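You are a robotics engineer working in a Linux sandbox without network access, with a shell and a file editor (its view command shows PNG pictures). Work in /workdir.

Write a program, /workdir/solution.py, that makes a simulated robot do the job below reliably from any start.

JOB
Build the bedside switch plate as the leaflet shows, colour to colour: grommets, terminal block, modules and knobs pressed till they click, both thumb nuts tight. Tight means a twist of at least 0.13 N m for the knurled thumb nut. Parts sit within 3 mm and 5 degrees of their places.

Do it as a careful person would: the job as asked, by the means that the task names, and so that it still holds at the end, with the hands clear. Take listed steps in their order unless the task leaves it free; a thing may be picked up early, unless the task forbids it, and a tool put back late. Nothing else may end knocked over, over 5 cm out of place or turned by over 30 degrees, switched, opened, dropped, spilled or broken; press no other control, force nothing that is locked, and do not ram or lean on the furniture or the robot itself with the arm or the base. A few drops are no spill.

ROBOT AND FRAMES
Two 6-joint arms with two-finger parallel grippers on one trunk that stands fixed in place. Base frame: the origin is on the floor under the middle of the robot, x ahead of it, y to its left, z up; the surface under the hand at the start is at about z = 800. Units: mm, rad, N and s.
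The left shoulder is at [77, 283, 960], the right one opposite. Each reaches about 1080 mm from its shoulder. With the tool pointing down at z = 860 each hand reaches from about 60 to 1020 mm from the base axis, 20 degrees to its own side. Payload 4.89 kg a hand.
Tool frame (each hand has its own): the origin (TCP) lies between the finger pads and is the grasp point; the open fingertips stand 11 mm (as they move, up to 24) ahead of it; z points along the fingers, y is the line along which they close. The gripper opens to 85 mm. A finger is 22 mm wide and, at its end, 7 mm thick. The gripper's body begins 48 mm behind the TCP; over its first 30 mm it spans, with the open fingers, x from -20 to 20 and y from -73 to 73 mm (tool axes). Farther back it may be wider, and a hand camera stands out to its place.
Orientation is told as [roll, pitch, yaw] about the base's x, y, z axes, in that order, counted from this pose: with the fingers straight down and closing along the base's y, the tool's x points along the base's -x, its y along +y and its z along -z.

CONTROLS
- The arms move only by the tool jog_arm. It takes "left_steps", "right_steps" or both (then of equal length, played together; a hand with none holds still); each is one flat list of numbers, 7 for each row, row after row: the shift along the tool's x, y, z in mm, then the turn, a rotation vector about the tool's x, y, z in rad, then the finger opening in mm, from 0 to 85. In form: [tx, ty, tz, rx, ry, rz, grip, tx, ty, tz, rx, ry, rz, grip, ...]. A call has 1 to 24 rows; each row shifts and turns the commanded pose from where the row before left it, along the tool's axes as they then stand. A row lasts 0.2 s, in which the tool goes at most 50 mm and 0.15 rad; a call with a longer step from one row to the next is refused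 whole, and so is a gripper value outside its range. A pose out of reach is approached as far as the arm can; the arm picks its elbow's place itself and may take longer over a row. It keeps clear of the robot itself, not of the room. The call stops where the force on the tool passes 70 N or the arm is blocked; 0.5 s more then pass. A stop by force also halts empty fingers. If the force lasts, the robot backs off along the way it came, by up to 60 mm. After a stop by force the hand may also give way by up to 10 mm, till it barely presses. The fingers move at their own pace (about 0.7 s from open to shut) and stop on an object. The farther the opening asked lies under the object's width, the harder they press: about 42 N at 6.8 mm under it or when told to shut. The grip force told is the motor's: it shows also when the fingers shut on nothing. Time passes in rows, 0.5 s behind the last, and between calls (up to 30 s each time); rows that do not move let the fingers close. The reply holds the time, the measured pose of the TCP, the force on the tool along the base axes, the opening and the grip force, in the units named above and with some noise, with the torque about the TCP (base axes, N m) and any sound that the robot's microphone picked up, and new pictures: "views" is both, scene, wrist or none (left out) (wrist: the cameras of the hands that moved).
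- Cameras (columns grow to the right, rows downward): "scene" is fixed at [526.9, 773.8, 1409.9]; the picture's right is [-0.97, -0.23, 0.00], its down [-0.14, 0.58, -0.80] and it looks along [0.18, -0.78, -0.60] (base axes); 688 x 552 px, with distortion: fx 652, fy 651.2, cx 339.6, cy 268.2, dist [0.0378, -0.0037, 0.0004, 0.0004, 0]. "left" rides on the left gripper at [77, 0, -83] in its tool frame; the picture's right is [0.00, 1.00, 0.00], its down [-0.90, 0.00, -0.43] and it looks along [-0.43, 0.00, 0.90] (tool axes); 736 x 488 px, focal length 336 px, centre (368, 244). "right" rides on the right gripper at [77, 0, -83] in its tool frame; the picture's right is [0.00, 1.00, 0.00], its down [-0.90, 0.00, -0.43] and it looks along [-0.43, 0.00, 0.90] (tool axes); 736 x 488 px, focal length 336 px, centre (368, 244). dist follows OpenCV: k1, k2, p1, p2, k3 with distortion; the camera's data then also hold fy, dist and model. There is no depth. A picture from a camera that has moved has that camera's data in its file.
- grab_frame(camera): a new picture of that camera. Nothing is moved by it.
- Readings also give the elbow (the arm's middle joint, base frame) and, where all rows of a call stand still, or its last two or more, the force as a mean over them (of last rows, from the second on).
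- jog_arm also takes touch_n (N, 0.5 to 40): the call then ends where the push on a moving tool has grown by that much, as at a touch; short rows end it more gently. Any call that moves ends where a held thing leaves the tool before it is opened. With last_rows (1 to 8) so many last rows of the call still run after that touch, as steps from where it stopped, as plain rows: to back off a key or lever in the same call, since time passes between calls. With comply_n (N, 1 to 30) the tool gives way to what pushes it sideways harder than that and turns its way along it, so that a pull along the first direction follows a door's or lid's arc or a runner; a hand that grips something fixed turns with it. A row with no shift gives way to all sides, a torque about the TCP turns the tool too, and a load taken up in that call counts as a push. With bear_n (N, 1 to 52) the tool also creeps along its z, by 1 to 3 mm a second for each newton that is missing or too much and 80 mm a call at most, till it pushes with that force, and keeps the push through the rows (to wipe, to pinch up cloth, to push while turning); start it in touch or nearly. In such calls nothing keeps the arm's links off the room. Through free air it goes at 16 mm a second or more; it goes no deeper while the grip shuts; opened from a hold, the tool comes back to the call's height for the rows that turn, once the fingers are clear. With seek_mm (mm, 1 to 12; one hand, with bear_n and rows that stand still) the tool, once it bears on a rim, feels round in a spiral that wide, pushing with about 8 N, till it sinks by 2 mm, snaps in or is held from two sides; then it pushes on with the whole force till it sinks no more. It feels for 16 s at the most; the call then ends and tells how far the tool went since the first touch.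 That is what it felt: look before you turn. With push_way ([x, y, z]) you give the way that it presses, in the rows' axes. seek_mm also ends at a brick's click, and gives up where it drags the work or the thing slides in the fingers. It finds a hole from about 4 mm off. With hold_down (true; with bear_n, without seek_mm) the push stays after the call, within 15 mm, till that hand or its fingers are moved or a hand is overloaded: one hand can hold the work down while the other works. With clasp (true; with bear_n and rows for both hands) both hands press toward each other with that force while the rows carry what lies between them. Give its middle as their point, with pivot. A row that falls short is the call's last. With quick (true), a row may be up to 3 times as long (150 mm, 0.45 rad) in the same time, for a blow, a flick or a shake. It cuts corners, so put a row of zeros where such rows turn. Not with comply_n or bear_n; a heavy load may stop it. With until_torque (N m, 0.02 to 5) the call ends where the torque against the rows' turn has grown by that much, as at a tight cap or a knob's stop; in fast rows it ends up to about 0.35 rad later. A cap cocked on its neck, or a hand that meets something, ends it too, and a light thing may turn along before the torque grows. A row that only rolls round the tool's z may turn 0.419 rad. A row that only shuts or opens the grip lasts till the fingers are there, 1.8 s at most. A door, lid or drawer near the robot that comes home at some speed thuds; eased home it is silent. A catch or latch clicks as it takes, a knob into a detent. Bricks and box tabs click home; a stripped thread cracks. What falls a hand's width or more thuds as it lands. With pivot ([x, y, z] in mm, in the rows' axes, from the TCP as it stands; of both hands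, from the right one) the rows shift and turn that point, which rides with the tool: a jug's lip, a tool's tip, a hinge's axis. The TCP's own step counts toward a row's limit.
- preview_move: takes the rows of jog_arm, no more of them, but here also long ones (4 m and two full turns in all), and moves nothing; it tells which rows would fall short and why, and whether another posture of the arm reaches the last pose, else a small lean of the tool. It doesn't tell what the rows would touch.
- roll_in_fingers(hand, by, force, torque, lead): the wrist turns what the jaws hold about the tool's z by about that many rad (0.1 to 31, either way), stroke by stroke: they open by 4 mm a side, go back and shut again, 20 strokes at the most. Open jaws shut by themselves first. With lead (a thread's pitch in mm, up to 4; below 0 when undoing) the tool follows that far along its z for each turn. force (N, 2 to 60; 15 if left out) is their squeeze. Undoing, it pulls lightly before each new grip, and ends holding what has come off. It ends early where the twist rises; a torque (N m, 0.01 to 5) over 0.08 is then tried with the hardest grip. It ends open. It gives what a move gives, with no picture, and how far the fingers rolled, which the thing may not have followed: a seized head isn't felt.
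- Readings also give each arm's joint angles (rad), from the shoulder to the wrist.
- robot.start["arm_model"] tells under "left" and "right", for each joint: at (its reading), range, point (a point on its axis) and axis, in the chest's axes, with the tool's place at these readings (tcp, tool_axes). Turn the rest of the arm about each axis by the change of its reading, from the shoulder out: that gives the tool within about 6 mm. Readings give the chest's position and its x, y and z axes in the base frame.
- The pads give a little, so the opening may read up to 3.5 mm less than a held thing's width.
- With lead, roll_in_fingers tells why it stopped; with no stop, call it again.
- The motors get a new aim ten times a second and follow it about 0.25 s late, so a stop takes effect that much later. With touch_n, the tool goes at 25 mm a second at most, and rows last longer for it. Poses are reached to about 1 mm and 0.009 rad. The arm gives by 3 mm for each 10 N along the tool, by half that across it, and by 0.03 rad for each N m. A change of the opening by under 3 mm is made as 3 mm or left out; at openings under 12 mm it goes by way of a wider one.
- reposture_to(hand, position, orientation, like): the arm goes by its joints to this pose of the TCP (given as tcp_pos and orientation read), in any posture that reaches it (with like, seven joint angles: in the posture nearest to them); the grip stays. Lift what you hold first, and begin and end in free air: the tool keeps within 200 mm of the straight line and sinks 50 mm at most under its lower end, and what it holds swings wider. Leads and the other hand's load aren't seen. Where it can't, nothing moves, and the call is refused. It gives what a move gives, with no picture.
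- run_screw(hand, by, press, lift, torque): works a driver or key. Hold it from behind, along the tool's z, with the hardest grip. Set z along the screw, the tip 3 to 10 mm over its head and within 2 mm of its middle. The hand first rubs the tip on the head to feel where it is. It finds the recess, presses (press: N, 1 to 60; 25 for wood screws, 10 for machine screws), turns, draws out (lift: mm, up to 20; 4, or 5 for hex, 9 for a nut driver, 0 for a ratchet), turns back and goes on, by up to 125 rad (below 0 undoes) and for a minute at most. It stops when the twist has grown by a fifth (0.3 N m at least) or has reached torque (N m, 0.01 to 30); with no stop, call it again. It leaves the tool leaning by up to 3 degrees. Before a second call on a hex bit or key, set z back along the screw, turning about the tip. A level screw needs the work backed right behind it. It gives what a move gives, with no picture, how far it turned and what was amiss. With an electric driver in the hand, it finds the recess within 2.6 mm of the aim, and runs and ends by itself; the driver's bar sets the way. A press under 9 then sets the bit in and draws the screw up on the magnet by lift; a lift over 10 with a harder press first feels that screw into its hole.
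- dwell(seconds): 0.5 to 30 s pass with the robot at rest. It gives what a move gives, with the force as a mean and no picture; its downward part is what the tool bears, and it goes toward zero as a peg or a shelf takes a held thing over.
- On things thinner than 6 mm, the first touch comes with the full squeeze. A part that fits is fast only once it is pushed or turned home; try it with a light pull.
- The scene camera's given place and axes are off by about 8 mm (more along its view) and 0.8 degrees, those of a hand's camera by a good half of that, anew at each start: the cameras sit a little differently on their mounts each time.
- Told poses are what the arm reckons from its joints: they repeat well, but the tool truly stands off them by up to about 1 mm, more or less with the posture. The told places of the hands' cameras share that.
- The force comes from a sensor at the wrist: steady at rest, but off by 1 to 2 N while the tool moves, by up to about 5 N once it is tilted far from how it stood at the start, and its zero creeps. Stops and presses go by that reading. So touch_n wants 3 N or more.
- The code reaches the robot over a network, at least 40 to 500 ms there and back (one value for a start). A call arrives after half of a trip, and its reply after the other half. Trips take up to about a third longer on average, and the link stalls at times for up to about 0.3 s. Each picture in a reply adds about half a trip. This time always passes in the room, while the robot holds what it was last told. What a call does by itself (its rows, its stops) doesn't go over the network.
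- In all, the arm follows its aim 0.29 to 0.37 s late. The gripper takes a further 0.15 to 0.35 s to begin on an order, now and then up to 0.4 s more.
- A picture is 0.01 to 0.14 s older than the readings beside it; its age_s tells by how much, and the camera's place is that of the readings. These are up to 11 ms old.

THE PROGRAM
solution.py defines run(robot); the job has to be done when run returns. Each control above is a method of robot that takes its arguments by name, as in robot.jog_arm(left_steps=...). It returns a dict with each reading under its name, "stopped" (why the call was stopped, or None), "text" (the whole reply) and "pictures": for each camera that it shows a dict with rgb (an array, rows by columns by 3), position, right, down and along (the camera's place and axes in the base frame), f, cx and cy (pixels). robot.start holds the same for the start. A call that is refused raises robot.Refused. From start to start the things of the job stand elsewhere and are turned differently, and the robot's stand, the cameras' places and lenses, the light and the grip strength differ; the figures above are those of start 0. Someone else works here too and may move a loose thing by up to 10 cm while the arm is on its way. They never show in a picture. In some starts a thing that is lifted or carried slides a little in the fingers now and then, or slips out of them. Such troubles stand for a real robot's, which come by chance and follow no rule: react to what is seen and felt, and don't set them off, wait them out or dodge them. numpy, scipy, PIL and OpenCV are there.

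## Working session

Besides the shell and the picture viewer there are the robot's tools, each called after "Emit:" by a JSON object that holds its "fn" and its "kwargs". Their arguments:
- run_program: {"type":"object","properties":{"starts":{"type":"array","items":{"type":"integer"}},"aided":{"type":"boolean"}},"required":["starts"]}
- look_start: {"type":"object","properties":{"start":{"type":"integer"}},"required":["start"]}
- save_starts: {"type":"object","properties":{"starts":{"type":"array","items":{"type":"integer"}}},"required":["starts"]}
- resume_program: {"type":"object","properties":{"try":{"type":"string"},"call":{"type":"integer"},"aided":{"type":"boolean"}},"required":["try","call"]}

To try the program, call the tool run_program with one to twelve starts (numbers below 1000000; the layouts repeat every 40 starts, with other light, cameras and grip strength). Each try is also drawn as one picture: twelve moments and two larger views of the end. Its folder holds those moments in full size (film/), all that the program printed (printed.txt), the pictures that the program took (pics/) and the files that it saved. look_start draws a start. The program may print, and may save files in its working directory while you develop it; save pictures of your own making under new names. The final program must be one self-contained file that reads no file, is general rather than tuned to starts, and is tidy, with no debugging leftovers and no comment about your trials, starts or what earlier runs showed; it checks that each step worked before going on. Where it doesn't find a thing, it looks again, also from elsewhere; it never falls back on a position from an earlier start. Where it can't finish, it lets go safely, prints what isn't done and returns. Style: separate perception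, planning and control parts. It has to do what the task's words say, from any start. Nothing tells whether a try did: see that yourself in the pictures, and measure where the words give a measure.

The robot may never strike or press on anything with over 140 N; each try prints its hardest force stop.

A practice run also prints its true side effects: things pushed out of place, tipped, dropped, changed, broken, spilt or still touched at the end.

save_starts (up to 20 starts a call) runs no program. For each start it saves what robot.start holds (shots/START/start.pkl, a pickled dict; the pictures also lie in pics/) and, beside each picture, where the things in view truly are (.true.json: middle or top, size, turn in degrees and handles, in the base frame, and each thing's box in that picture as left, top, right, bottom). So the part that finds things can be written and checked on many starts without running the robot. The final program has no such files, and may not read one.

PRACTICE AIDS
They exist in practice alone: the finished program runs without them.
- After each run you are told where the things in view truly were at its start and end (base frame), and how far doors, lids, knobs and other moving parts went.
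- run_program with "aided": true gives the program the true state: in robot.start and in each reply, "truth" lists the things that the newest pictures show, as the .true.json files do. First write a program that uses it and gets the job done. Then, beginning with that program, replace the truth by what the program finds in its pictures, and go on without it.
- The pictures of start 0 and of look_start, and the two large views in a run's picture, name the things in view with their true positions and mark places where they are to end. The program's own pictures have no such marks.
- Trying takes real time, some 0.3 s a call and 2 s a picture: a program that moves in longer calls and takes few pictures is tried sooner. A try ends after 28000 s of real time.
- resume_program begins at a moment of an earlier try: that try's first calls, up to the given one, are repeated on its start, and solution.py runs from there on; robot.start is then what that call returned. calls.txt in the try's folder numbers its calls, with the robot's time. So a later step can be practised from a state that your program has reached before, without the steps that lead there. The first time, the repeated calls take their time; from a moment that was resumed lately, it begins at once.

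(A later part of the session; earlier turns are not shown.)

Emit:
{"fn": "run_program", "kwargs": {"starts": [160,161,164,165,166,168,169,174,175,181,182,183], "aided": true}}

```text
start 160: the program ran to its end; ended at 1413 s after 618 calls; force stops 0; side effects: none; picture: runs/040_start160/film.png
truly, at the start (base frame, mm): grey grid frame middle [730.0, 315.0, 816.0], turned -90.0 degrees; brass faceplate middle [825.0, 315.0, 824.0], turned -90.0 degrees; rubber cable grommet middle [660.0, 245.0, 820.0], turned -90.0 degrees; rubber cable grommet middle [670.0, 329.0, 820.0], turned -89.0 degrees; earth terminal block middle [659.0, 377.0, 819.0], turned -91.0 degrees; rocker switch module middle [774.0, -259.0, 824.0], turned 103.0 degrees; red dimmer module middle [856.0, 21.0, 824.0], turned 155.0 degrees; blue dimmer module middle [656.0, 4.0, 824.0], turned -54.0 degrees; charger module middle [759.0, -91.0, 824.0], turned -164.0 degrees; knurled thumb nut middle [604.0, -63.0, 809.0], turned 90.0 degrees; red dimmer knob middle [657.0, -113.0, 820.0], turned 7.0 degrees; knurled thumb nut middle [645.0, -213.0, 819.0], turned -135.0 degrees; blue dimmer knob middle [673.0, -255.0, 820.0], turned -131.0 degrees; drill driver chuck middle [837.0, 510.0, 1007.0], turned to -0.0 degrees (shut 0.0, open 360.0); glue gun switch middle [750.0, -520.0, 949.0], turned to -8.0 degrees (shut -8.0, open 8.0); arbor press ram middle [975.0, -230.0, 990.0], slid to -0.0 (shut 0.0, open 40.0)
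truly, at the end (base frame, mm): brass faceplate middle [750.0, 90.0, 870.0], turned -90.0 degrees; rocker switch module middle [750.0, 131.0, 867.0], turned 91.0 degrees; red dimmer module middle [750.0, 103.0, 873.0], turned 90.0 degrees; blue dimmer module middle [750.0, 75.0, 873.0], turned -90.0 degrees; charger module middle [750.0, 47.0, 867.0], turned -90.0 degrees; knurled thumb nut middle [750.0, 158.0, 889.0], turned -1.0 degrees; red dimmer knob middle [750.0, 103.0, 892.0], turned -61.0 degrees; knurled thumb nut middle [750.0, 22.0, 889.0], turned 149.0 degrees; blue dimmer knob middle [750.0, 75.0, 892.0], turned -48.0 degrees; glue gun switch middle [750.0, -520.0, 949.0], turned to -8.0 degrees (shut -8.0, open 8.0); socket tester middle [700.0, -693.0, 940.0], turned 180.0 degrees; glue gun trigger middle [741.0, -505.0, 885.0], slid to -0.0 (shut 0.0, open 12.0)
truly, parts that move: drill driver chuck turns from 0 (shut) to 360 (open) degrees: -0 at the start, -0 to -0 on the way, -0 at the end; glue gun switch turns from -8 (shut) to 8 (open) degrees: -8 at the start, -8 to -8 on the way, -8 at the end; arbor press ram slides from 0 (shut) to 40 (open) mm: -0 at the start, -0 to -0 on the way, -0 at the end; drill driver trigger slides from 0 (shut) to 8 (open) mm: -0 at the start, -0 to -0 on the way, -0 at the end; glue gun trigger slides from 0 (shut) to 12 (open) mm: -0 at the start, -0 to -0 on the way, -0 at the end; drill driver battery release button slides from 0 (shut) to 4 (open) mm: -0 at the start, -0 to -0 on the way, -0 at the end; fluted dowel slides from 0 (shut) to 25 (open) mm: 0 at the start, 0 to 0 on the way, 0 at the end; laser level switch turns from -8 (shut) to 8 (open) degrees: -8 at the start, -8 to -8 on the way, -8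 at the end
The switch plate is built.
t 1413 calls 619 7:the part slipped from the fingers

start 161: the program ran to its end; ended at 1560 s after 624 calls; force stops 0; side effects: none; picture: runs/040_start161/film.png
truly, at the start (base frame, mm): grey grid frame middle [830.0, 265.0, 816.0], turned -90.0 degrees; brass faceplate middle [935.0, 277.0, 824.0], turned -80.0 degrees; rubber cable grommet middle [760.0, 195.0, 820.0], turned -90.0 degrees; rubber cable grommet middle [767.0, 91.0, 820.0], turned -83.0 degrees; earth terminal block middle [779.0, 234.0, 819.0], turned -129.0 degrees; rocker switch module middle [887.0, -300.0, 824.0], turned -90.0 degrees; red dimmer module middle [949.0, 119.0, 824.0], turned 165.0 degrees; blue dimmer module middle [883.0, -182.0, 824.0], turned 82.0 degrees; charger module middle [986.0, -109.0, 824.0], turned -1.0 degrees; knurled thumb nut middle [702.0, -121.0, 809.0], turned -82.0 degrees; red dimmer knob middle [699.0, -270.0, 811.0], turned 94.0 degrees; knurled thumb nut middle [841.0, -262.0, 819.0], turned -67.0 degrees; blue dimmer knob middle [773.0, -258.0, 820.0], turned 105.0 degrees; mounted steel back box middle [850.0, 40.0, 851.0], turned -90.0 degrees
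truly, at the end (base frame, mm): brass faceplate middle [850.0, 39.0, 870.0], turned 89.0 degrees; rocker switch module middle [850.0, 81.0, 867.0], turned -89.0 degrees; red dimmer module middle [850.0, 53.0, 873.0], turned -90.0 degrees; blue dimmer module middle [850.0, 25.0, 873.0], turned 90.0 degrees; charger module middle [850.0, -3.0, 867.0], turned -91.0 degrees; knurled thumb nut middle [851.0, 107.0, 889.0], turned -4.0 degrees; red dimmer knob middle [850.0, 53.0, 892.0], turned -153.0 degrees; knurled thumb nut middle [850.0, -29.0, 889.0], turned -2.0 degrees; blue dimmer knob middle [850.0, 25.0, 892.0], turned -167.0 degrees
truly, parts that move: drill driver chuck turns from 0 (shut) to 360 (open) degrees: -0 at the start, -0 to -0 on the way, -0 at the end; drill driver trigger slides from 0 (shut) to 8 (open) mm: -0 at the start, -0 to -0 on the way, -0 at the end; arbor press ram slides from 0 (shut) to 40 (open) mm: -0 at the start, -0 to -0 on the way, -0 at the end; fluted dowel slides from 0 (shut) to 25 (open) mm: 0 at the start, 0 to 0 on the way, 0 at the end; drill driver battery release button slides from 0 (shut) to 4 (open) mm: -0 at the start, -0 to -0 on the way, -0 at the end
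The switch plate is built.
t 1560 calls 625

start 164: the program ran to its end; ended at 1311 s after 585 calls; force stops 0; side effects: none; picture: runs/040_start164/film.png
truly, at the start (base frame, mm): grey grid frame middle [949.0, -42.0, 816.0], turned -87.0 degrees; brass faceplate middle [891.0, 129.0, 824.0], turned 9.0 degrees; rubber cable grommet middle [760.0, 40.0, 820.0], turned 170.0 degrees; rubber cable grommet middle [769.0, -16.0, 820.0], turned -154.0 degrees; earth terminal block middle [811.0, 207.0, 819.0], turned 120.0 degrees; rocker switch module middle [863.0, -331.0, 824.0], turned -52.0 degrees; red dimmer module middle [976.0, -215.0, 824.0], turned 43.0 degrees; blue dimmer module middle [758.0, -210.0, 824.0], turned 58.0 degrees; charger module middle [921.0, -201.0, 824.0], turned -139.0 degrees; knurled thumb nut middle [917.0, -265.0, 819.0], turned 122.0 degrees; red dimmer knob middle [818.0, -307.0, 820.0], turned -179.0 degrees; knurled thumb nut middle [673.0, -252.0, 807.0], turned -58.0 degrees; blue dimmer knob middle [814.0, -440.0, 808.0], turned -154.0 degrees; mounted steel back box middle [850.0, -60.0, 851.0], turned -90.0 degrees; switch kit board middle [860.0, -60.0, 810.0], turned -90.0 degrees
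truly, at the end (base frame, mm): brass faceplate middle [849.0, -60.0, 870.0], turned -90.0 degrees; rocker switch module middle [849.0, -18.0, 867.0], turned -91.0 degrees; red dimmer module middle [849.0, -46.0, 873.0], turned 90.0 degrees; blue dimmer module middle [849.0, -74.0, 873.0], turned 90.0 degrees; charger module middle [849.0, -102.0, 867.0], turned -91.0 degrees; knurled thumb nut middle [850.0, 8.0, 889.0], turned -168.0 degrees; red dimmer knob middle [849.0, -46.0, 892.0], turned -102.0 degrees; knurled thumb nut middle [850.0, -128.0, 889.0], turned -163.0 degrees; blue dimmer knob middle [849.0, -74.0, 892.0], turned -166.0 degrees
truly, parts that move: drill driver chuck turns from 0 (shut) to 360 (open) degrees: -0 at the start, -0 to -0 on the way, -0 at the end; drill driver trigger slides from 0 (shut) to 8 (open) mm: -0 at the start, -0 to -0 on the way, -0 at the end; drill driver direction switch slides from 0 (shut) to 8 (open) mm: 0 at the start, 0 to 0 on the way, 0 at the end; drill driver battery release button slides from 0 (shut) to 4 (open) mm: -0 at the start, -0 to -0 on the way, -0 at the end; arbor press ram slides from 0 (shut) to 40 (open) mm: -0 at the start, -0 to -0 on the way, -0 at the end; fluted dowel slides from 0 (shut) to 25 (open) mm: 0 at the start, 0 to 0 on the way, 0 at the end
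The switch plate is built.
t 1310 calls 586

start 165: the program ran to its end; ended at 1326 s after 574 calls; force stops 0; side effects: none; picture: runs/040_start165/film.png
truly, at the start (base frame, mm): grey grid frame middle [730.0, 215.0, 816.0], turned -90.0 degrees; brass faceplate middle [823.0, 197.0, 824.0], turned 67.0 degrees; rubber cable grommet middle [666.0, -38.0, 820.0], turned 164.0 degrees; rubber cable grommet middle [655.0, 143.0, 820.0], turned 97.0 degrees; earth terminal block middle [660.0, 255.0, 819.0], turned -90.0 degrees; rocker switch module middle [813.0, -382.0, 819.0], turned -103.0 degrees; red dimmer module middle [851.0, -7.0, 824.0], turned 76.0 degrees; blue dimmer module middle [877.0, -223.0, 824.0], turned -158.0 degrees; charger module middle [871.0, -72.0, 824.0], turned -138.0 degrees; knurled thumb nut middle [807.0, -307.0, 819.0], turned -15.0 degrees; red dimmer knob middle [588.0, -289.0, 808.0], turned -133.0 degrees; knurled thumb nut middle [713.0, -304.0, 819.0], turned -125.0 degrees; blue dimmer knob middle [706.0, -356.0, 820.0], turned 36.0 degrees; drill driver chuck middle [837.0, 410.0, 1007.0], turned to -0.0 degrees (shut 0.0, open 360.0); mounted steel back box middle [750.0, -10.0, 851.0], turned -90.0 degrees; switch kit board middle [760.0, -10.0, 810.0], turned -90.0 degrees
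truly, at the end (base frame, mm): brass faceplate middle [751.0, -10.0, 870.0], turned 90.0 degrees; rocker switch module middle [750.0, 33.0, 867.0], turned 91.0 degrees; red dimmer module middle [750.0, 5.0, 873.0], turned 90.0 degrees; blue dimmer module middle [751.0, -23.0, 873.0], turned -90.0 degrees; charger module middle [751.0, -51.0, 867.0], turned 90.0 degrees; knurled thumb nut middle [751.0, -77.0, 889.0], turned -118.0 degrees; red dimmer knob middle [750.0, 5.0, 892.0], turned -44.0 degrees; knurled thumb nut middle [751.0, 59.0, 889.0], turned 140.0 degrees; blue dimmer knob middle [751.0, -23.0, 892.0], turned -47.0 degrees; glue gun switch middle [750.0, -620.0, 949.0], turned to -8.0 degrees (shut -8.0, open 8.0)
truly, parts that move: drill driver chuck turns from 0 (shut) to 360 (open) degrees: -0 at the start, -0 to -0 on the way, -0 at the end; glue gun switch turns from -8 (shut) to 8 (open) degrees: -8 at the start, -8 to -8 on the way, -8 at the end; laser level switch turns from -8 (shut) to 8 (open) degrees: -8 at the start, -8 to -8 on the way, -8 at the end; drill driver battery release button slides from 0 (shut) to 4 (open) mm: -0 at the start, -0 to -0 on the way, -0 at the end; arbor press ram slides from 0 (shut) to 40 (open) mm: -0 at the start, -0 to -0 on the way, -0 at the end; fluted dowel slides from 0 (shut) to 25 (open) mm: 0 at the start, 0 to 0 on the way, 0 at the end; arbor press lever turns from 0 (shut) to 100 (open) degrees: -0 at the start, -0 to -0 on the way, -0 at the end; glue gun trigger slides from 0 (shut) to 12 (open) mm: -0 at the start, -0 to -0 on the way, -0 at the end
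The switch plate is built.
t 1326 calls 575

start 166: the program ran to its end; ended at 1496 s after 653 calls; force stops 0; side effects: none; picture: runs/040_start166/film.png
truly, at the start (base frame, mm): grey grid frame middle [780.0, 315.0, 816.0], turned -90.0 degrees; brass faceplate middle [894.0, 341.0, 824.0], turned 87.0 degrees; rubber cable grommet middle [710.0, 245.0, 820.0], turned -90.0 degrees; rubber cable grommet middle [726.0, 280.0, 820.0], turned -172.0 degrees; earth terminal block middle [736.0, 358.0, 819.0], turned 93.0 degrees; rocker switch module middle [935.0, -215.0, 824.0], turned 153.0 degrees; red dimmer module middle [903.0, 40.0, 824.0], turned 179.0 degrees; blue dimmer module middle [929.0, -157.0, 824.0], turned -156.0 degrees; charger module middle [909.0, -80.0, 824.0], turned 140.0 degrees; knurled thumb nut middle [880.0, -233.0, 819.0], turned -125.0 degrees; red dimmer knob middle [771.0, -87.0, 820.0], turned -79.0 degrees; knurled thumb nut middle [783.0, -264.0, 819.0], turned 52.0 degrees; blue dimmer knob middle [639.0, -96.0, 808.0], turned 44.0 degrees; drill driver chuck middle [887.0, 510.0, 1007.0], turned to -0.0 degrees (shut 0.0, open 360.0); drill driver trigger middle [982.0, 510.0, 959.0], slid to -0.0 (shut 0.0, open 8.0); mounted steel back box middle [800.0, 90.0, 851.0], turned -90.0 degrees
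truly, at the end (base frame, mm): brass faceplate middle [800.0, 89.0, 870.0], turned 90.0 degrees; rocker switch module middle [800.0, 130.0, 867.0], turned 89.0 degrees; red dimmer module middle [800.0, 102.0, 873.0], turned -90.0 degrees; blue dimmer module middle [800.0, 74.0, 873.0], turned 90.0 degrees; charger module middle [800.0, 46.0, 867.0], turned 90.0 degrees; knurled thumb nut middle [800.0, 157.0, 889.0], turned 158.0 degrees; red dimmer knob middle [800.0, 102.0, 892.0], turned -4.0 degrees; knurled thumb nut middle [800.0, 21.0, 889.0], turned 116.0 degrees; blue dimmer knob middle [800.0, 74.0, 892.0], turned 117.0 degrees
truly, parts that move: drill driver chuck turns from 0 (shut) to 360 (open) degrees: -0 at the start, -0 to -0 on the way, -0 at the end; drill driver trigger slides from 0 (shut) to 8 (open) mm: -0 at the start, -0 to -0 on the way, -0 at the end; drill driver battery release button slides from 0 (shut) to 4 (open) mm: -0 at the start, -0 to -0 on the way, -0 at the end; arbor press ram slides from 0 (shut) to 40 (open) mm: -0 at the start, -0 to -0 on the way, -0 at the end; fluted dowel slides from 0 (shut) to 25 (open) mm: 0 at the start, 0 to 0 on the way, 0 at the end; laser level switch turns from -8 (shut) to 8 (open) degrees: -8 at the start, -8 to -8 on the way, -8 at the end
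The switch plate is built.
t 1496 calls 654

start 168: the program ran to its end; ended at 1521 s after 687 calls; force stops 0; side effects: none; picture: runs/040_start168/film.png
truly, at the start (base frame, mm): grey grid frame middle [680.0, 265.0, 816.0], turned -90.0 degrees; brass faceplate middle [791.0, 298.0, 824.0], turned 99.0 degrees; rubber cable grommet middle [601.0, -23.0, 820.0], turned -150.0 degrees; rubber cable grommet middle [628.0, 185.0, 820.0], turned 65.0 degrees; earth terminal block middle [610.0, 305.0, 819.0], turned -90.0 degrees; rocker switch module middle [725.0, -190.0, 824.0], turned -98.0 degrees; red dimmer module middle [718.0, -110.0, 824.0], turned -170.0 degrees; blue dimmer module middle [831.0, -249.0, 824.0], turned -145.0 degrees; charger module middle [782.0, -28.0, 824.0], turned 22.0 degrees; knurled thumb nut middle [625.0, -106.0, 819.0], turned -163.0 degrees; red dimmer knob middle [635.0, -262.0, 820.0], turned 89.0 degrees; knurled thumb nut middle [542.0, -172.0, 807.0], turned -165.0 degrees; blue dimmer knob middle [676.0, -179.0, 820.0], turned 26.0 degrees; drill driver chuck middle [787.0, 460.0, 1007.0], turned to -0.0 degrees (shut 0.0, open 360.0); drill driver trigger middle [882.0, 460.0, 959.0], slid to -0.0 (shut 0.0, open 8.0); drill driver middle [895.0, 460.0, 944.0], turned 90.0 degrees
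truly, at the end (base frame, mm): brass faceplate middle [699.0, 41.0, 870.0], turned 90.0 degrees; rocker switch module middle [699.0, 83.0, 867.0], turned -89.0 degrees; red dimmer module middle [699.0, 55.0, 873.0], turned 91.0 degrees; blue dimmer module middle [699.0, 27.0, 873.0], turned 91.0 degrees; charger module middle [699.0, -1.0, 867.0], turned 90.0 degrees; knurled thumb nut middle [699.0, 108.0, 889.0], turned 124.0 degrees; red dimmer knob middle [699.0, 55.0, 892.0], turned 46.0 degrees; knurled thumb nut middle [699.0, -28.0, 889.0], turned 54.0 degrees; blue dimmer knob middle [699.0, 27.0, 892.0], turned -40.0 degrees; glue gun switch middle [700.0, -570.0, 949.0], turned to -8.0 degrees (shut -8.0, open 8.0); glue gun trigger middle [691.0, -554.0, 885.0], slid to -0.0 (shut 0.0, open 12.0); socket tester middle [650.0, -743.0, 940.0], turned -180.0 degrees; glue gun middle [686.0, -546.0, 873.0], turned -150.0 degrees; drill driver chuck middle [787.0, 460.0, 1007.0], turned to -0.0 degrees (shut 0.0, open 360.0)
truly, parts that move: drill driver chuck turns from 0 (shut) to 360 (open) degrees: -0 at the start, -0 to -0 on the way, -0 at the end; drill driver trigger slides from 0 (shut) to 8 (open) mm: -0 at the start, -0 to -0 on the way, -0 at the end; drill driver direction switch slides from 0 (shut) to 8 (open) mm: 0 at the start, 0 to 0 on the way, 0 at the end; glue gun switch turns from -8 (shut) to 8 (open) degrees: -8 at the start, -8 to -8 on the way, -8 at the end; drill driver battery release button slides from 0 (shut) to 4 (open) mm: -0 at the start, -0 to -0 on the way, -0 at the end; arbor press ram slides from 0 (shut) to 40 (open) mm: -0 at the start, -0 to -0 on the way, -0 at the end; fluted dowel slides from 0 (shut) to 25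 (open) mm: 0 at the start, 0 to 0 on the way, 0 at the end; arbor press lever turns from 0 (shut) to 100 (open) degrees: -0 at the start, -0 to -0 on the way, -0 at the end
The switch plate is built.
t 1521 calls 688

start 169: the program ran to its end; ended at 1646 s after 709 calls; force stops 0; side effects: none; picture: runs/040_start169/film.png
truly, at the start (base frame, mm): grey grid frame middle [830.0, 365.0, 816.0], turned -90.0 degrees; brass faceplate middle [925.0, 365.0, 824.0], turned -90.0 degrees; rubber cable grommet middle [767.0, 272.0, 820.0], turned 6.0 degrees; rubber cable grommet middle [768.0, 316.0, 820.0], turned 37.0 degrees; earth terminal block middle [782.0, 396.0, 819.0], turned 103.0 degrees; rocker switch module middle [962.0, -108.0, 824.0], turned -134.0 degrees; red dimmer module middle [976.0, 100.0, 824.0], turned -94.0 degrees; blue dimmer module middle [903.0, -210.0, 824.0], turned 92.0 degrees; charger module middle [974.0, 142.0, 824.0], turned -100.0 degrees; knurled thumb nut middle [792.0, -12.0, 819.0], turned 25.0 degrees; red dimmer knob middle [751.0, -187.0, 820.0], turned 86.0 degrees; knurled thumb nut middle [810.0, -247.0, 807.0], turned 44.0 degrees; blue dimmer knob middle [777.0, -135.0, 820.0], turned 12.0 degrees; glue gun switch middle [850.0, -470.0, 949.0], turned to -8.0 degrees (shut -8.0, open 8.0); glue gun trigger middle [841.0, -455.0, 885.0], slid to -0.0 (shut 0.0, open 12.0); glue gun middle [836.0, -446.0, 873.0], turned -150.0 degrees
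truly, at the end (base frame, mm): brass faceplate middle [851.0, 139.0, 870.0], turned -91.0 degrees; rocker switch module middle [852.0, 181.0, 867.0], turned -90.0 degrees; red dimmer module middle [852.0, 153.0, 873.0], turned -89.0 degrees; blue dimmer module middle [851.0, 125.0, 873.0], turned 90.0 degrees; charger module middle [851.0, 97.0, 867.0], turned -90.0 degrees; knurled thumb nut middle [851.0, 207.0, 889.0], turned -61.0 degrees; red dimmer knob middle [852.0, 153.0, 892.0], turned 32.0 degrees; knurled thumb nut middle [850.0, 71.0, 889.0], turned 96.0 degrees; blue dimmer knob middle [851.0, 125.0, 892.0], turned -42.0 degrees
truly, parts that move: glue gun switch turns from -8 (shut) to 8 (open) degrees: -8 at the start, -8 to -8 on the way, -8 at the end; glue gun trigger slides from 0 (shut) to 12 (open) mm: -0 at the start, -0 to -0 on the way, -0 at the end; drill driver chuck turns from 0 (shut) to 360 (open) degrees: -0 at the start, -0 to -0 on the way, -0 at the end; drill driver battery release button slides from 0 (shut) to 4 (open) mm: -0 at the start, -0 to -0 on the way, -0 at the end; arbor press ram slides from 0 (shut) to 40 (open) mm: -0 at the start, -0 to -0 on the way, -0 at the end; fluted dowel slides from 0 (shut) to 25 (open) mm: 0 at the start, 0 to 0 on the way, 0 at the end; spare battery release button slides from 0 (shut) to 4 (open) mm: -0 at the start, -0 to -0 on the way, -0 at the end; laser level switch turns from -8 (shut) to 8 (open) degrees: -8 at the start, -8 to -8 on the way, -8 at the end
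The switch plate is built.
t 1646 calls 710

start 174: the program ran to its end; ended at 1555 s after 672 calls; force stops 0; side effects: none; picture: runs/040_start174/film.png
truly, at the start (base frame, mm): grey grid frame middle [780.0, 265.0, 816.0], turned -90.0 degrees; brass faceplate middle [875.0, 265.0, 824.0], turned -90.0 degrees; rubber cable grommet middle [708.0, 210.0, 820.0], turned 127.0 degrees; rubber cable grommet middle [717.0, 52.0, 820.0], turned 149.0 degrees; earth terminal block middle [709.0, 253.0, 819.0], turned 91.0 degrees; rocker switch module middle [818.0, -316.0, 824.0], turned -172.0 degrees; red dimmer module middle [922.0, -66.0, 824.0], turned 99.0 degrees; blue dimmer module middle [851.0, -198.0, 824.0], turned -126.0 degrees; charger module middle [849.0, -108.0, 824.0], turned -102.0 degrees; knurled thumb nut middle [758.0, -97.0, 819.0], turned 140.0 degrees; red dimmer knob middle [771.0, -303.0, 820.0], turned 41.0 degrees; knurled thumb nut middle [647.0, -136.0, 807.0], turned -59.0 degrees; blue dimmer knob middle [632.0, -236.0, 808.0], turned -98.0 degrees; glue gun switch middle [800.0, -570.0, 949.0], turned to -8.0 degrees (shut -8.0, open 8.0); glue gun trigger middle [791.0, -555.0, 885.0], slid to -0.0 (shut 0.0, open 12.0); glue gun middle [786.0, -546.0, 873.0], turned -150.0 degrees
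truly, at the end (base frame, mm): brass faceplate middle [799.0, 40.0, 870.0], turned -90.0 degrees; rocker switch module middle [798.0, 82.0, 867.0], turned 90.0 degrees; red dimmer module middle [798.0, 54.0, 873.0], turned 90.0 degrees; blue dimmer module middle [798.0, 26.0, 873.0], turned 90.0 degrees; charger module middle [798.0, -2.0, 867.0], turned 90.0 degrees; knurled thumb nut middle [799.0, 107.0, 889.0], turned 106.0 degrees; red dimmer knob middle [798.0, 54.0, 892.0], turned 127.0 degrees; knurled thumb nut middle [799.0, -29.0, 889.0], turned 55.0 degrees; blue dimmer knob middle [798.0, 26.0, 892.0], turned -92.0 degrees
truly, parts that move: glue gun switch turns from -8 (shut) to 8 (open) degrees: -8 at the start, -8 to -8 on the way, -8 at the end; glue gun trigger slides from 0 (shut) to 12 (open) mm: -0 at the start, -0 to -0 on the way, -0 at the end; drill driver chuck turns from 0 (shut) to 360 (open) degrees: -0 at the start, -0 to -0 on the way, -0 at the end; drill driver battery release button slides from 0 (shut) to 4 (open) mm: -0 at the start, -0 to -0 on the way, -0 at the end; arbor press ram slides from 0 (shut) to 40 (open) mm: -0 at the start, -0 to -0 on the way, -0 at the end; fluted dowel slides from 0 (shut) to 25 (open) mm: 0 at the start, 0 to 0 on the way, 0 at the end; laser level switch turns from -8 (shut) to 8 (open) degrees: -8 at the start, -8 to -8 on the way, -8 at the end
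The switch plate is built.
t 1555 calls 673

start 175: the program ran to its end; ended at 1836 s after 725 calls; force stops 0; side effects: none; picture: runs/040_start175/film.png
truly, at the start (base frame, mm): grey grid frame middle [880.0, 315.0, 816.0], turned -90.0 degrees; brass faceplate middle [1013.0, 120.0, 824.0], turned 96.0 degrees; rubber cable grommet middle [810.0, 245.0, 820.0], turned -90.0 degrees; rubber cable grommet middle [810.0, 295.0, 820.0], turned -90.0 degrees; earth terminal block middle [810.0, 355.0, 819.0], turned -90.0 degrees; rocker switch module middle [1021.0, -242.0, 824.0], turned 120.0 degrees; red dimmer module middle [865.0, -44.0, 824.0], turned -71.0 degrees; blue dimmer module middle [955.0, -258.0, 824.0], turned 128.0 degrees; charger module middle [1013.0, -67.0, 824.0], turned 19.0 degrees; knurled thumb nut middle [802.0, 6.0, 819.0], turned 3.0 degrees; red dimmer knob middle [728.0, -99.0, 808.0], turned 1.0 degrees; knurled thumb nut middle [755.0, -175.0, 807.0], turned 58.0 degrees; blue dimmer knob middle [864.0, -285.0, 811.0], turned -156.0 degrees; drill driver chuck middle [987.0, 510.0, 1007.0], turned to -0.0 degrees (shut 0.0, open 360.0); mounted steel back box middle [900.0, 90.0, 851.0], turned -90.0 degrees
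truly, at the end (base frame, mm): brass faceplate middle [901.0, 89.0, 870.0], turned -90.0 degrees; rocker switch module middle [902.0, 132.0, 867.0], turned 91.0 degrees; red dimmer module middle [902.0, 104.0, 873.0], turned 91.0 degrees; blue dimmer module middle [902.0, 76.0, 873.0], turned 90.0 degrees; charger module middle [902.0, 48.0, 867.0], turned 91.0 degrees; knurled thumb nut middle [901.0, 157.0, 889.0], turned -88.0 degrees; red dimmer knob middle [902.0, 104.0, 892.0], turned -61.0 degrees; knurled thumb nut middle [901.0, 21.0, 889.0], turned -149.0 degrees; blue dimmer knob middle [902.0, 76.0, 892.0], turned -103.0 degrees
truly, parts that move: drill driver chuck turns from 0 (shut) to 360 (open) degrees: -0 at the start, -0 to -0 on the way, -0 at the end; drill driver trigger slides from 0 (shut) to 8 (open) mm: -0 at the start, -0 to -0 on the way, -0 at the end; drill driver battery release button slides from 0 (shut) to 4 (open) mm: -0 at the start, -0 to -0 on the way, -0 at the end; arbor press ram slides from 0 (shut) to 40 (open) mm: -0 at the start, -0 to -0 on the way, -0 at the end; fluted dowel slides from 0 (shut) to 25 (open) mm: 0 at the start, 0 to 0 on the way, 0 at the end; glue gun trigger slides from 0 (shut) to 12 (open) mm: -0 at the start, -0 to -0 on the way, -0 at the end
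The switch plate is built.
t 1836 calls 726

start 181: the program ran to its end; ended at 1399 s after 572 calls; force stops 0; side effects: none; picture: runs/040_start181/film.png
truly, at the start (base frame, mm): grey grid frame middle [730.0, 315.0, 816.0], turned -90.0 degrees; brass faceplate middle [825.0, 315.0, 824.0], turned -90.0 degrees; rubber cable grommet middle [663.0, 134.0, 820.0], turned -173.0 degrees; rubber cable grommet middle [683.0, 324.0, 820.0], turned 5.0 degrees; earth terminal block middle [662.0, 183.0, 819.0], turned 136.0 degrees; rocker switch module middle [787.0, -258.0, 824.0], turned -43.0 degrees; red dimmer module middle [886.0, -77.0, 824.0], turned -178.0 degrees; blue dimmer module middle [752.0, -153.0, 824.0], turned 67.0 degrees; charger module middle [855.0, 56.0, 824.0], turned 34.0 degrees; knurled thumb nut middle [894.0, -259.0, 819.0], turned 179.0 degrees; red dimmer knob middle [703.0, -259.0, 820.0], turned 58.0 degrees; knurled thumb nut middle [568.0, -137.0, 807.0], turned 177.0 degrees; blue dimmer knob middle [679.0, -190.0, 820.0], turned 73.0 degrees; drill driver chuck middle [837.0, 510.0, 1007.0], turned to -0.0 degrees (shut 0.0, open 360.0); glue gun switch middle [750.0, -520.0, 949.0], turned to -8.0 degrees (shut -8.0, open 8.0); glue gun trigger middle [741.0, -504.0, 885.0], slid to -0.0 (shut 0.0, open 12.0)
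truly, at the end (base frame, mm): brass faceplate middle [751.0, 90.0, 870.0], turned -90.0 degrees; rocker switch module middle [750.0, 132.0, 867.0], turned 90.0 degrees; red dimmer module middle [750.0, 104.0, 873.0], turned 90.0 degrees; blue dimmer module middle [750.0, 76.0, 873.0], turned 90.0 degrees; charger module middle [750.0, 48.0, 867.0], turned 90.0 degrees; knurled thumb nut middle [751.0, 22.0, 889.0], turned 83.0 degrees; red dimmer knob middle [750.0, 104.0, 892.0], turned 137.0 degrees; knurled thumb nut middle [751.0, 158.0, 889.0], turned 110.0 degrees; blue dimmer knob middle [750.0, 76.0, 892.0], turned 149.0 degrees; glue gun switch middle [750.0, -520.0, 949.0], turned to -8.0 degrees (shut -8.0, open 8.0); glue gun trigger middle [741.0, -504.0, 885.0], slid to -0.0 (shut 0.0, open 12.0)
truly, parts that move: drill driver chuck turns from 0 (shut) to 360 (open) degrees: -0 at the start, -0 to -0 on the way, -0 at the end; glue gun switch turns from -8 (shut) to 8 (open) degrees: -8 at the start, -8 to -8 on the way, -8 at the end; glue gun trigger slides from 0 (shut) to 12 (open) mm: -0 at the start, -0 to -0 on the way, -0 at the end; drill driver trigger slides from 0 (shut) to 8 (open) mm: -0 at the start, -0 to -0 on the way, -0 at the end; drill driver battery release button slides from 0 (shut) to 4 (open) mm: -0 at the start, -0 to -0 on the way, -0 at the end; arbor press ram slides from 0 (shut) to 40 (open) mm: -0 at the start, -0 to -0 on the way, -0 at the end; fluted dowel slides from 0 (shut) to 25 (open) mm: 0 at the start, 0 to 0 on the way, 0 at the end; laser level switch turns from -8 (shut) to 8 (open) degrees: -8 at the start, -8 to -8 on the way, -8 at the end
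The switch plate is built.
t 1399 calls 573

start 182: the program ran to its end; ended at 1547 s after 667 calls; force stops 0; side effects: none; picture: runs/040_start182/film.png
truly, at the start (base frame, mm): grey grid frame middle [830.0, 265.0, 816.0], turned -90.0 degrees; brass faceplate middle [925.0, 265.0, 824.0], turned -90.0 degrees; rubber cable grommet middle [760.0, 195.0, 820.0], turned -90.0 degrees; rubber cable grommet middle [758.0, 145.0, 820.0], turned 25.0 degrees; earth terminal block middle [761.0, 277.0, 819.0], turned -148.0 degrees; rocker switch module middle [766.0, -71.0, 824.0], turned 166.0 degrees; red dimmer module middle [864.0, -122.0, 824.0], turned -148.0 degrees; blue dimmer module middle [963.0, -186.0, 824.0], turned 151.0 degrees; charger module middle [971.0, 85.0, 824.0], turned -170.0 degrees; knurled thumb nut middle [760.0, -125.0, 819.0], turned -90.0 degrees; red dimmer knob middle [810.0, -289.0, 820.0], turned -95.0 degrees; knurled thumb nut middle [762.0, -203.0, 819.0], turned 32.0 degrees; blue dimmer knob middle [689.0, -267.0, 808.0], turned 175.0 degrees; mounted steel back box middle [850.0, 40.0, 851.0], turned -90.0 degrees; switch kit board middle [860.0, 40.0, 810.0], turned -90.0 degrees
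truly, at the end (base frame, mm): brass faceplate middle [850.0, 39.0, 870.0], turned 90.0 degrees; rocker switch module middle [851.0, 80.0, 867.0], turned 89.0 degrees; red dimmer module middle [851.0, 52.0, 873.0], turned -91.0 degrees; blue dimmer module middle [851.0, 24.0, 873.0], turned 89.0 degrees; charger module middle [850.0, -4.0, 867.0], turned -91.0 degrees; knurled thumb nut middle [850.0, 107.0, 889.0], turned -157.0 degrees; red dimmer knob middle [851.0, 52.0, 892.0], turned -168.0 degrees; knurled thumb nut middle [850.0, -29.0, 889.0], turned 87.0 degrees; blue dimmer knob middle [851.0, 24.0, 892.0], turned 74.0 degrees
truly, parts that move: drill driver chuck turns from 0 (shut) to 360 (open) degrees: -0 at the start, -0 to -0 on the way, -0 at the end; drill driver battery release button slides from 0 (shut) to 4 (open) mm: -0 at the start, -0 to -0 on the way, -0 at the end; arbor press ram slides from 0 (shut) to 40 (open) mm: -0 at the start, -0 to -0 on the way, -0 at the end; fluted dowel slides from 0 (shut) to 25 (open) mm: 0 at the start, 0 to 0 on the way, 0 at the end; glue gun switch turns from -8 (shut) to 8 (open) degrees: -8 at the start, -8 to -8 on the way, -8 at the end; glue gun trigger slides from 0 (shut) to 12 (open) mm: -0 at the start, -0 to -0 on the way, -0 at the end; laser level switch turns from -8 (shut) to 8 (open) degrees: -8 at the start, -8 to -8 on the way, -8 at the end
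The switch plate is built.
t 1547 calls 668 8:the part slipped from the fingers; 12:the part has shifted too far in the fingers

start 183: the program ran to its end; ended at 1453 s after 631 calls; force stops 0; side effects: none; picture: runs/040_start183/film.png
truly, at the start (base frame, mm): grey grid frame middle [730.0, 265.0, 816.0], turned -90.0 degrees; brass faceplate middle [825.0, 265.0, 824.0], turned -90.0 degrees; rubber cable grommet middle [660.0, 115.0, 820.0], turned 117.0 degrees; rubber cable grommet middle [652.0, 159.0, 820.0], turned 14.0 degrees; earth terminal block middle [651.0, 273.0, 819.0], turned -111.0 degrees; rocker switch module middle [823.0, -305.0, 824.0], turned 168.0 degrees; red dimmer module middle [842.0, -120.0, 824.0], turned 152.0 degrees; blue dimmer module middle [777.0, -306.0, 824.0], turned -144.0 degrees; charger module middle [845.0, -5.0, 824.0], turned 115.0 degrees; knurled thumb nut middle [764.0, -208.0, 819.0], turned 115.0 degrees; red dimmer knob middle [717.0, -348.0, 811.0], turned -7.0 degrees; knurled thumb nut middle [664.0, -225.0, 819.0], turned 3.0 degrees; blue dimmer knob middle [623.0, -136.0, 820.0], turned -84.0 degrees; mounted steel back box middle [750.0, 40.0, 851.0], turned -90.0 degrees; drill driver chuck middle [837.0, 460.0, 1007.0], turned to -0.0 degrees (shut 0.0, open 360.0); arbor press ram middle [975.0, -280.0, 990.0], slid to -0.0 (shut 0.0, open 40.0)
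truly, at the end (base frame, mm): brass faceplate middle [750.0, 39.0, 870.0], turned -90.0 degrees; rocker switch module middle [749.0, 81.0, 867.0], turned 90.0 degrees; red dimmer module middle [749.0, 53.0, 873.0], turned 90.0 degrees; blue dimmer module middle [749.0, 25.0, 873.0], turned 90.0 degrees; charger module middle [749.0, -3.0, 867.0], turned 89.0 degrees; knurled thumb nut middle [749.0, 107.0, 889.0], turned 176.0 degrees; red dimmer knob middle [749.0, 53.0, 892.0], turned -106.0 degrees; knurled thumb nut middle [749.0, -29.0, 889.0], turned -72.0 degrees; blue dimmer knob middle [749.0, 25.0, 892.0], turned -2.0 degrees; glue gun switch middle [750.0, -570.0, 949.0], turned to -8.0 degrees (shut -8.0, open 8.0); glue gun trigger middle [741.0, -555.0, 885.0], slid to -0.0 (shut 0.0, open 12.0)
truly, parts that move: drill driver chuck turns from 0 (shut) to 360 (open) degrees: -0 at the start, -0 to -0 on the way, -0 at the end; arbor press ram slides from 0 (shut) to 40 (open) mm: -0 at the start, -0 to -0 on the way, -0 at the end; glue gun switch turns from -8 (shut) to 8 (open) degrees: -8 at the start, -8 to -8 on the way, -8 at the end; glue gun trigger slides from 0 (shut) to 12 (open) mm: -0 at the start, -0 to -0 on the way, -0 at the end; drill driver battery release button slides from 0 (shut) to 4 (open) mm: -0 at the start, -0 to -0 on the way, -0 at the end; fluted dowel slides from 0 (shut) to 25 (open) mm: 0 at the start, 0 to 0 on the way, 0 at the end; laser level switch turns from -8 (shut) to 8 (open) degrees: -8 at the start, -8 to -8 on the way, -8 at the end
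The switch plate is built.
t 1453 calls 632 4:the part is no longer where it was
```

```bash
cd /workdir; for d in runs/040_start*; do echo "== $d snaps $(grep -c 'HEARD.*snap' $d/out.txt) pops $(grep -c 'HEARD.*pop' $d/out.txt) thud $(grep -c 'HEARD.*thud' $d/out.txt)"; grep -E 'TROUBLE|ERROR|HEARD.*(pop|thud|crack)|missing|SLIDE|PRESS_FROM|REFUSED' $d/out.txt | cut -c1-200; done; python3 dev/cling.py 040 | tail -30
```

```text
== runs/040_start160 snaps 9 pops 0 thud 0
 248.9 #120     PRESS_FROM_ABOVE grommet P[  0.1 -39.4   1.5] r[ 0.1 -0.2  0. ] [  0. -40.   0.]
 719.0 #384   TROUBLE in insert : the part slipped from the fingers
 744.4 #394         missing ['charger']
== runs/040_start161 snaps 9 pops 0 thud 0
== runs/040_start164 snaps 9 pops 0 thud 0
 128.9 #60        missing ['blue knob']
 167.8 #67            missing ['blue knob']
 209.0 #96            missing ['blue knob']
 257.9 #121           missing ['blue knob']
 300.3 #140           missing ['blue knob']
 343.5 #166           missing ['blue knob']
 382.3 #185           missing ['blue knob']
== runs/040_start165 snaps 9 pops 0 thud 0
== runs/040_start166 snaps 9 pops 0 thud 0
== runs/040_start168 snaps 9 pops 0 thud 0
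 652.8 #341           missing ['charger']
 670.1 #348         missing ['charger']
 684.4 #354         missing ['charger']
 734.7 #387         missing ['charger']
 734.7 #387         missing ['charger']
== runs/040_start169 snaps 9 pops 0 thud 0
 494.1 #242   SLIDE red dimmer     [976. 100. 823.] sc 1.06 e 0.59 f 0.87 tilt  90 ( 90) d [ 0.1 -0.1 -0.9] 
 774.6 #392   SLIDE charger        [974. 142. 823.] sc 0.93 e 0.53 f 0.84 tilt  90 ( 90) d [ 0.2 -0.3 -0.8] 
 809.8 #409           missing ['charger']
 829.7 #417         missing ['charger']
== runs/040_start174 snaps 9 pops 0 thud 0
 260.1 #125     PRESS_FROM_ABOVE grommet P[ -0.2 -39.7   1.9] r[-0.   0.4 -0. ] [  0. -40.   0.]
== runs/040_start175 snaps 9 pops 0 thud 0
 405.0 #174   SLIDE rocker switch  [1021. -242.  825.] sc 0.78 e 0.52 f 0.51 tilt  90 ( 90) d [-0.4  0.4  0.8] 
 819.0 #367           missing ['charger']
 838.0 #374         missing ['charger']
 851.7 #380         missing ['charger']
 868.0 #392           missing ['charger']
 910.6 #408           missing ['charger']
 910.6 #408         missing ['charger']
 926.2 #420         missing ['charger']
== runs/040_start181 snaps 9 pops 0 thud 0
== runs/040_start182 snaps 9 pops 0 thud 0
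 130.1 #61        missing ['blue knob']
 170.3 #67            missing ['blue knob']
 210.4 #92            missing ['blue knob']
 252.0 #119           missing ['blue knob']
 292.0 #145           missing ['blue knob']
 829.3 #426   TROUBLE in insert : the part slipped from the fingers
1491.1 #635     TROUBLE in line_up : the part has shifted too far in the fingers
== runs/040_start183 snaps 9 pops 0 thud 0
 364.9 #181   TROUBLE in pick_up : the part is no longer where it was
blue dimmer 12 grasp med [0.1  0.05 0.  ] p90 [0.1 0.1 0.1] max [0.2 0.2 0.1] | dw max [0.1 0.1 0.1] min [-0.5 -0.5 -0.1] | Fz med [ 3.4   0.4   0.05 -0.5 ] p90 [4.4 0.9 0.3 0.1]
blue knob 12 grasp med [0.1 0.  0.1] p90 [0.8 0.1 0.1] max [0.8 0.1 0.2] | dw max [0.5 0.5 0.5] min [-0.5 -0.5 -0.5] | Fz med [ 3.25  1.9  -0.05 -0.1 ] p90 [4.4 3.  0.7 0.4]
charger 13 grasp med [0.1 0.  0.1] p90 [0.1 0.2 0.2] max [0.6 0.2 0.2] | dw max [0.1 0.1 0.1] min [-0.5 -0.5 -0.5] | Fz med [ 2.9  0.4  0.  -0.2] p90 [4.5 1.1 0.7 0.2]
faceplate 13 grasp med [0.1 0.1 0. ] p90 [0.1 0.1 0.1] max [0.2 0.2 0.2] | dw max [ 0.5  0.5 25.3] min [-0.2 -0.2  0.3] | Fz med [ 0.7  0.3 -0.2 -0.1] p90 [2.6 0.7 0.5 0.4]
grid frame 12 grasp med [0.1 0.1 0.1] p90 [0.1 0.1 0.1] max [0.2 0.2 0.2] | dw max [0.6 0.6 0.6] min [0.3 0.3 0.3] | Fz med [ 0.75  0.2  -0.3  -0.35] p90 [1.8 0.9 0.4 0.2]
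grommet 24 grasp med [0.1 0.1 0.1] p90 [0.2 0.1 0.1] max [0.2 0.1 0.2] | dw max [-0.1 -0.1  0.7] min [-0.7 -0.7 -0.6] | Fz med [ 3.   0.2 -0.8 -0.4] p90 [ 4.6  1.1 -0.1  0.2]
red dimmer 12 grasp med [0.  0.1 0. ] p90 [0.1 0.2 0.1] max [0.2 0.2 0.1] | dw max [0.1 0.1 0.1] min [-0.1 -0.1 -0.1] | Fz med [ 3.05  0.2  -0.2  -0.3 ] p90 [4.3 0.8 0.2 0. ]
red knob 12 grasp med [0.1 0.1 0.1] p90 [0.4 0.2 0.2] max [0.6 0.2 0.2] | dw max [0.5 0.5 0.5] min [-0.5 -0.5 -0.5] | Fz med [ 4.05  0.35 -0.2  -0.4 ] p90 [5.  3.6 0.5 0.3]
rocker switch 12 grasp med [0.1 0.  0.1] p90 [0.1 0.1 0.1] max [0.1 0.1 0.1] | dw max [0.4 0.1 0.1] min [-0.1 -0.1 -0.1] | Fz med [ 3.05  0.35 -0.15 -0.2 ] p90 [ 4.1  1.3  0.4 -0. ]
terminal block 12 grasp med [0.05 0.   0.  ] p90 [0.1 0.1 0.2] max [0.2 0.1 0.3] | dw max [0.2 0.2 0.2] min [-1.2 -1.2 -1.2] | Fz med [ 1.2   0.3  -0.55 -0.3 ] p90 [ 3.9  0.5 -0.2 -0.2]
thumb nut 24 grasp med [0.1 0.1 0. ] p90 [0.1 0.1 0.1] max [0.1 0.2 0.2] | dw max [0.3 0.3 0.2] min [-0.3 -0.3 -0.3] | Fz med [ 1.1   0.5  -0.25 -0.2 ] p90 [3.  1.  0.3 0.4]
040_start175 721 blue knob 26.0 [21.3, 21.3, 25.9, 25.7, 25.7] [25.2, 24.7, 0.8, 0.0, 0.0] [29.0, 2.3, 2.1, -0.2, -1.0] [907.4, 907.5, 907.3, 912.9, 930.0] ['snap', None, None, None, None]
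040_start183 627 blue knob 26.0 [22.0, 22.0, 26.0, 26.0, 26.0] [23.2, 23.3, 0.8, 0.1, 0.0] [31.2, 2.9, 2.3, -0.1, -0.2] [905.0, 905.2, 904.9, 911.5, 929.1] ['snap', None, None, None, None]
```

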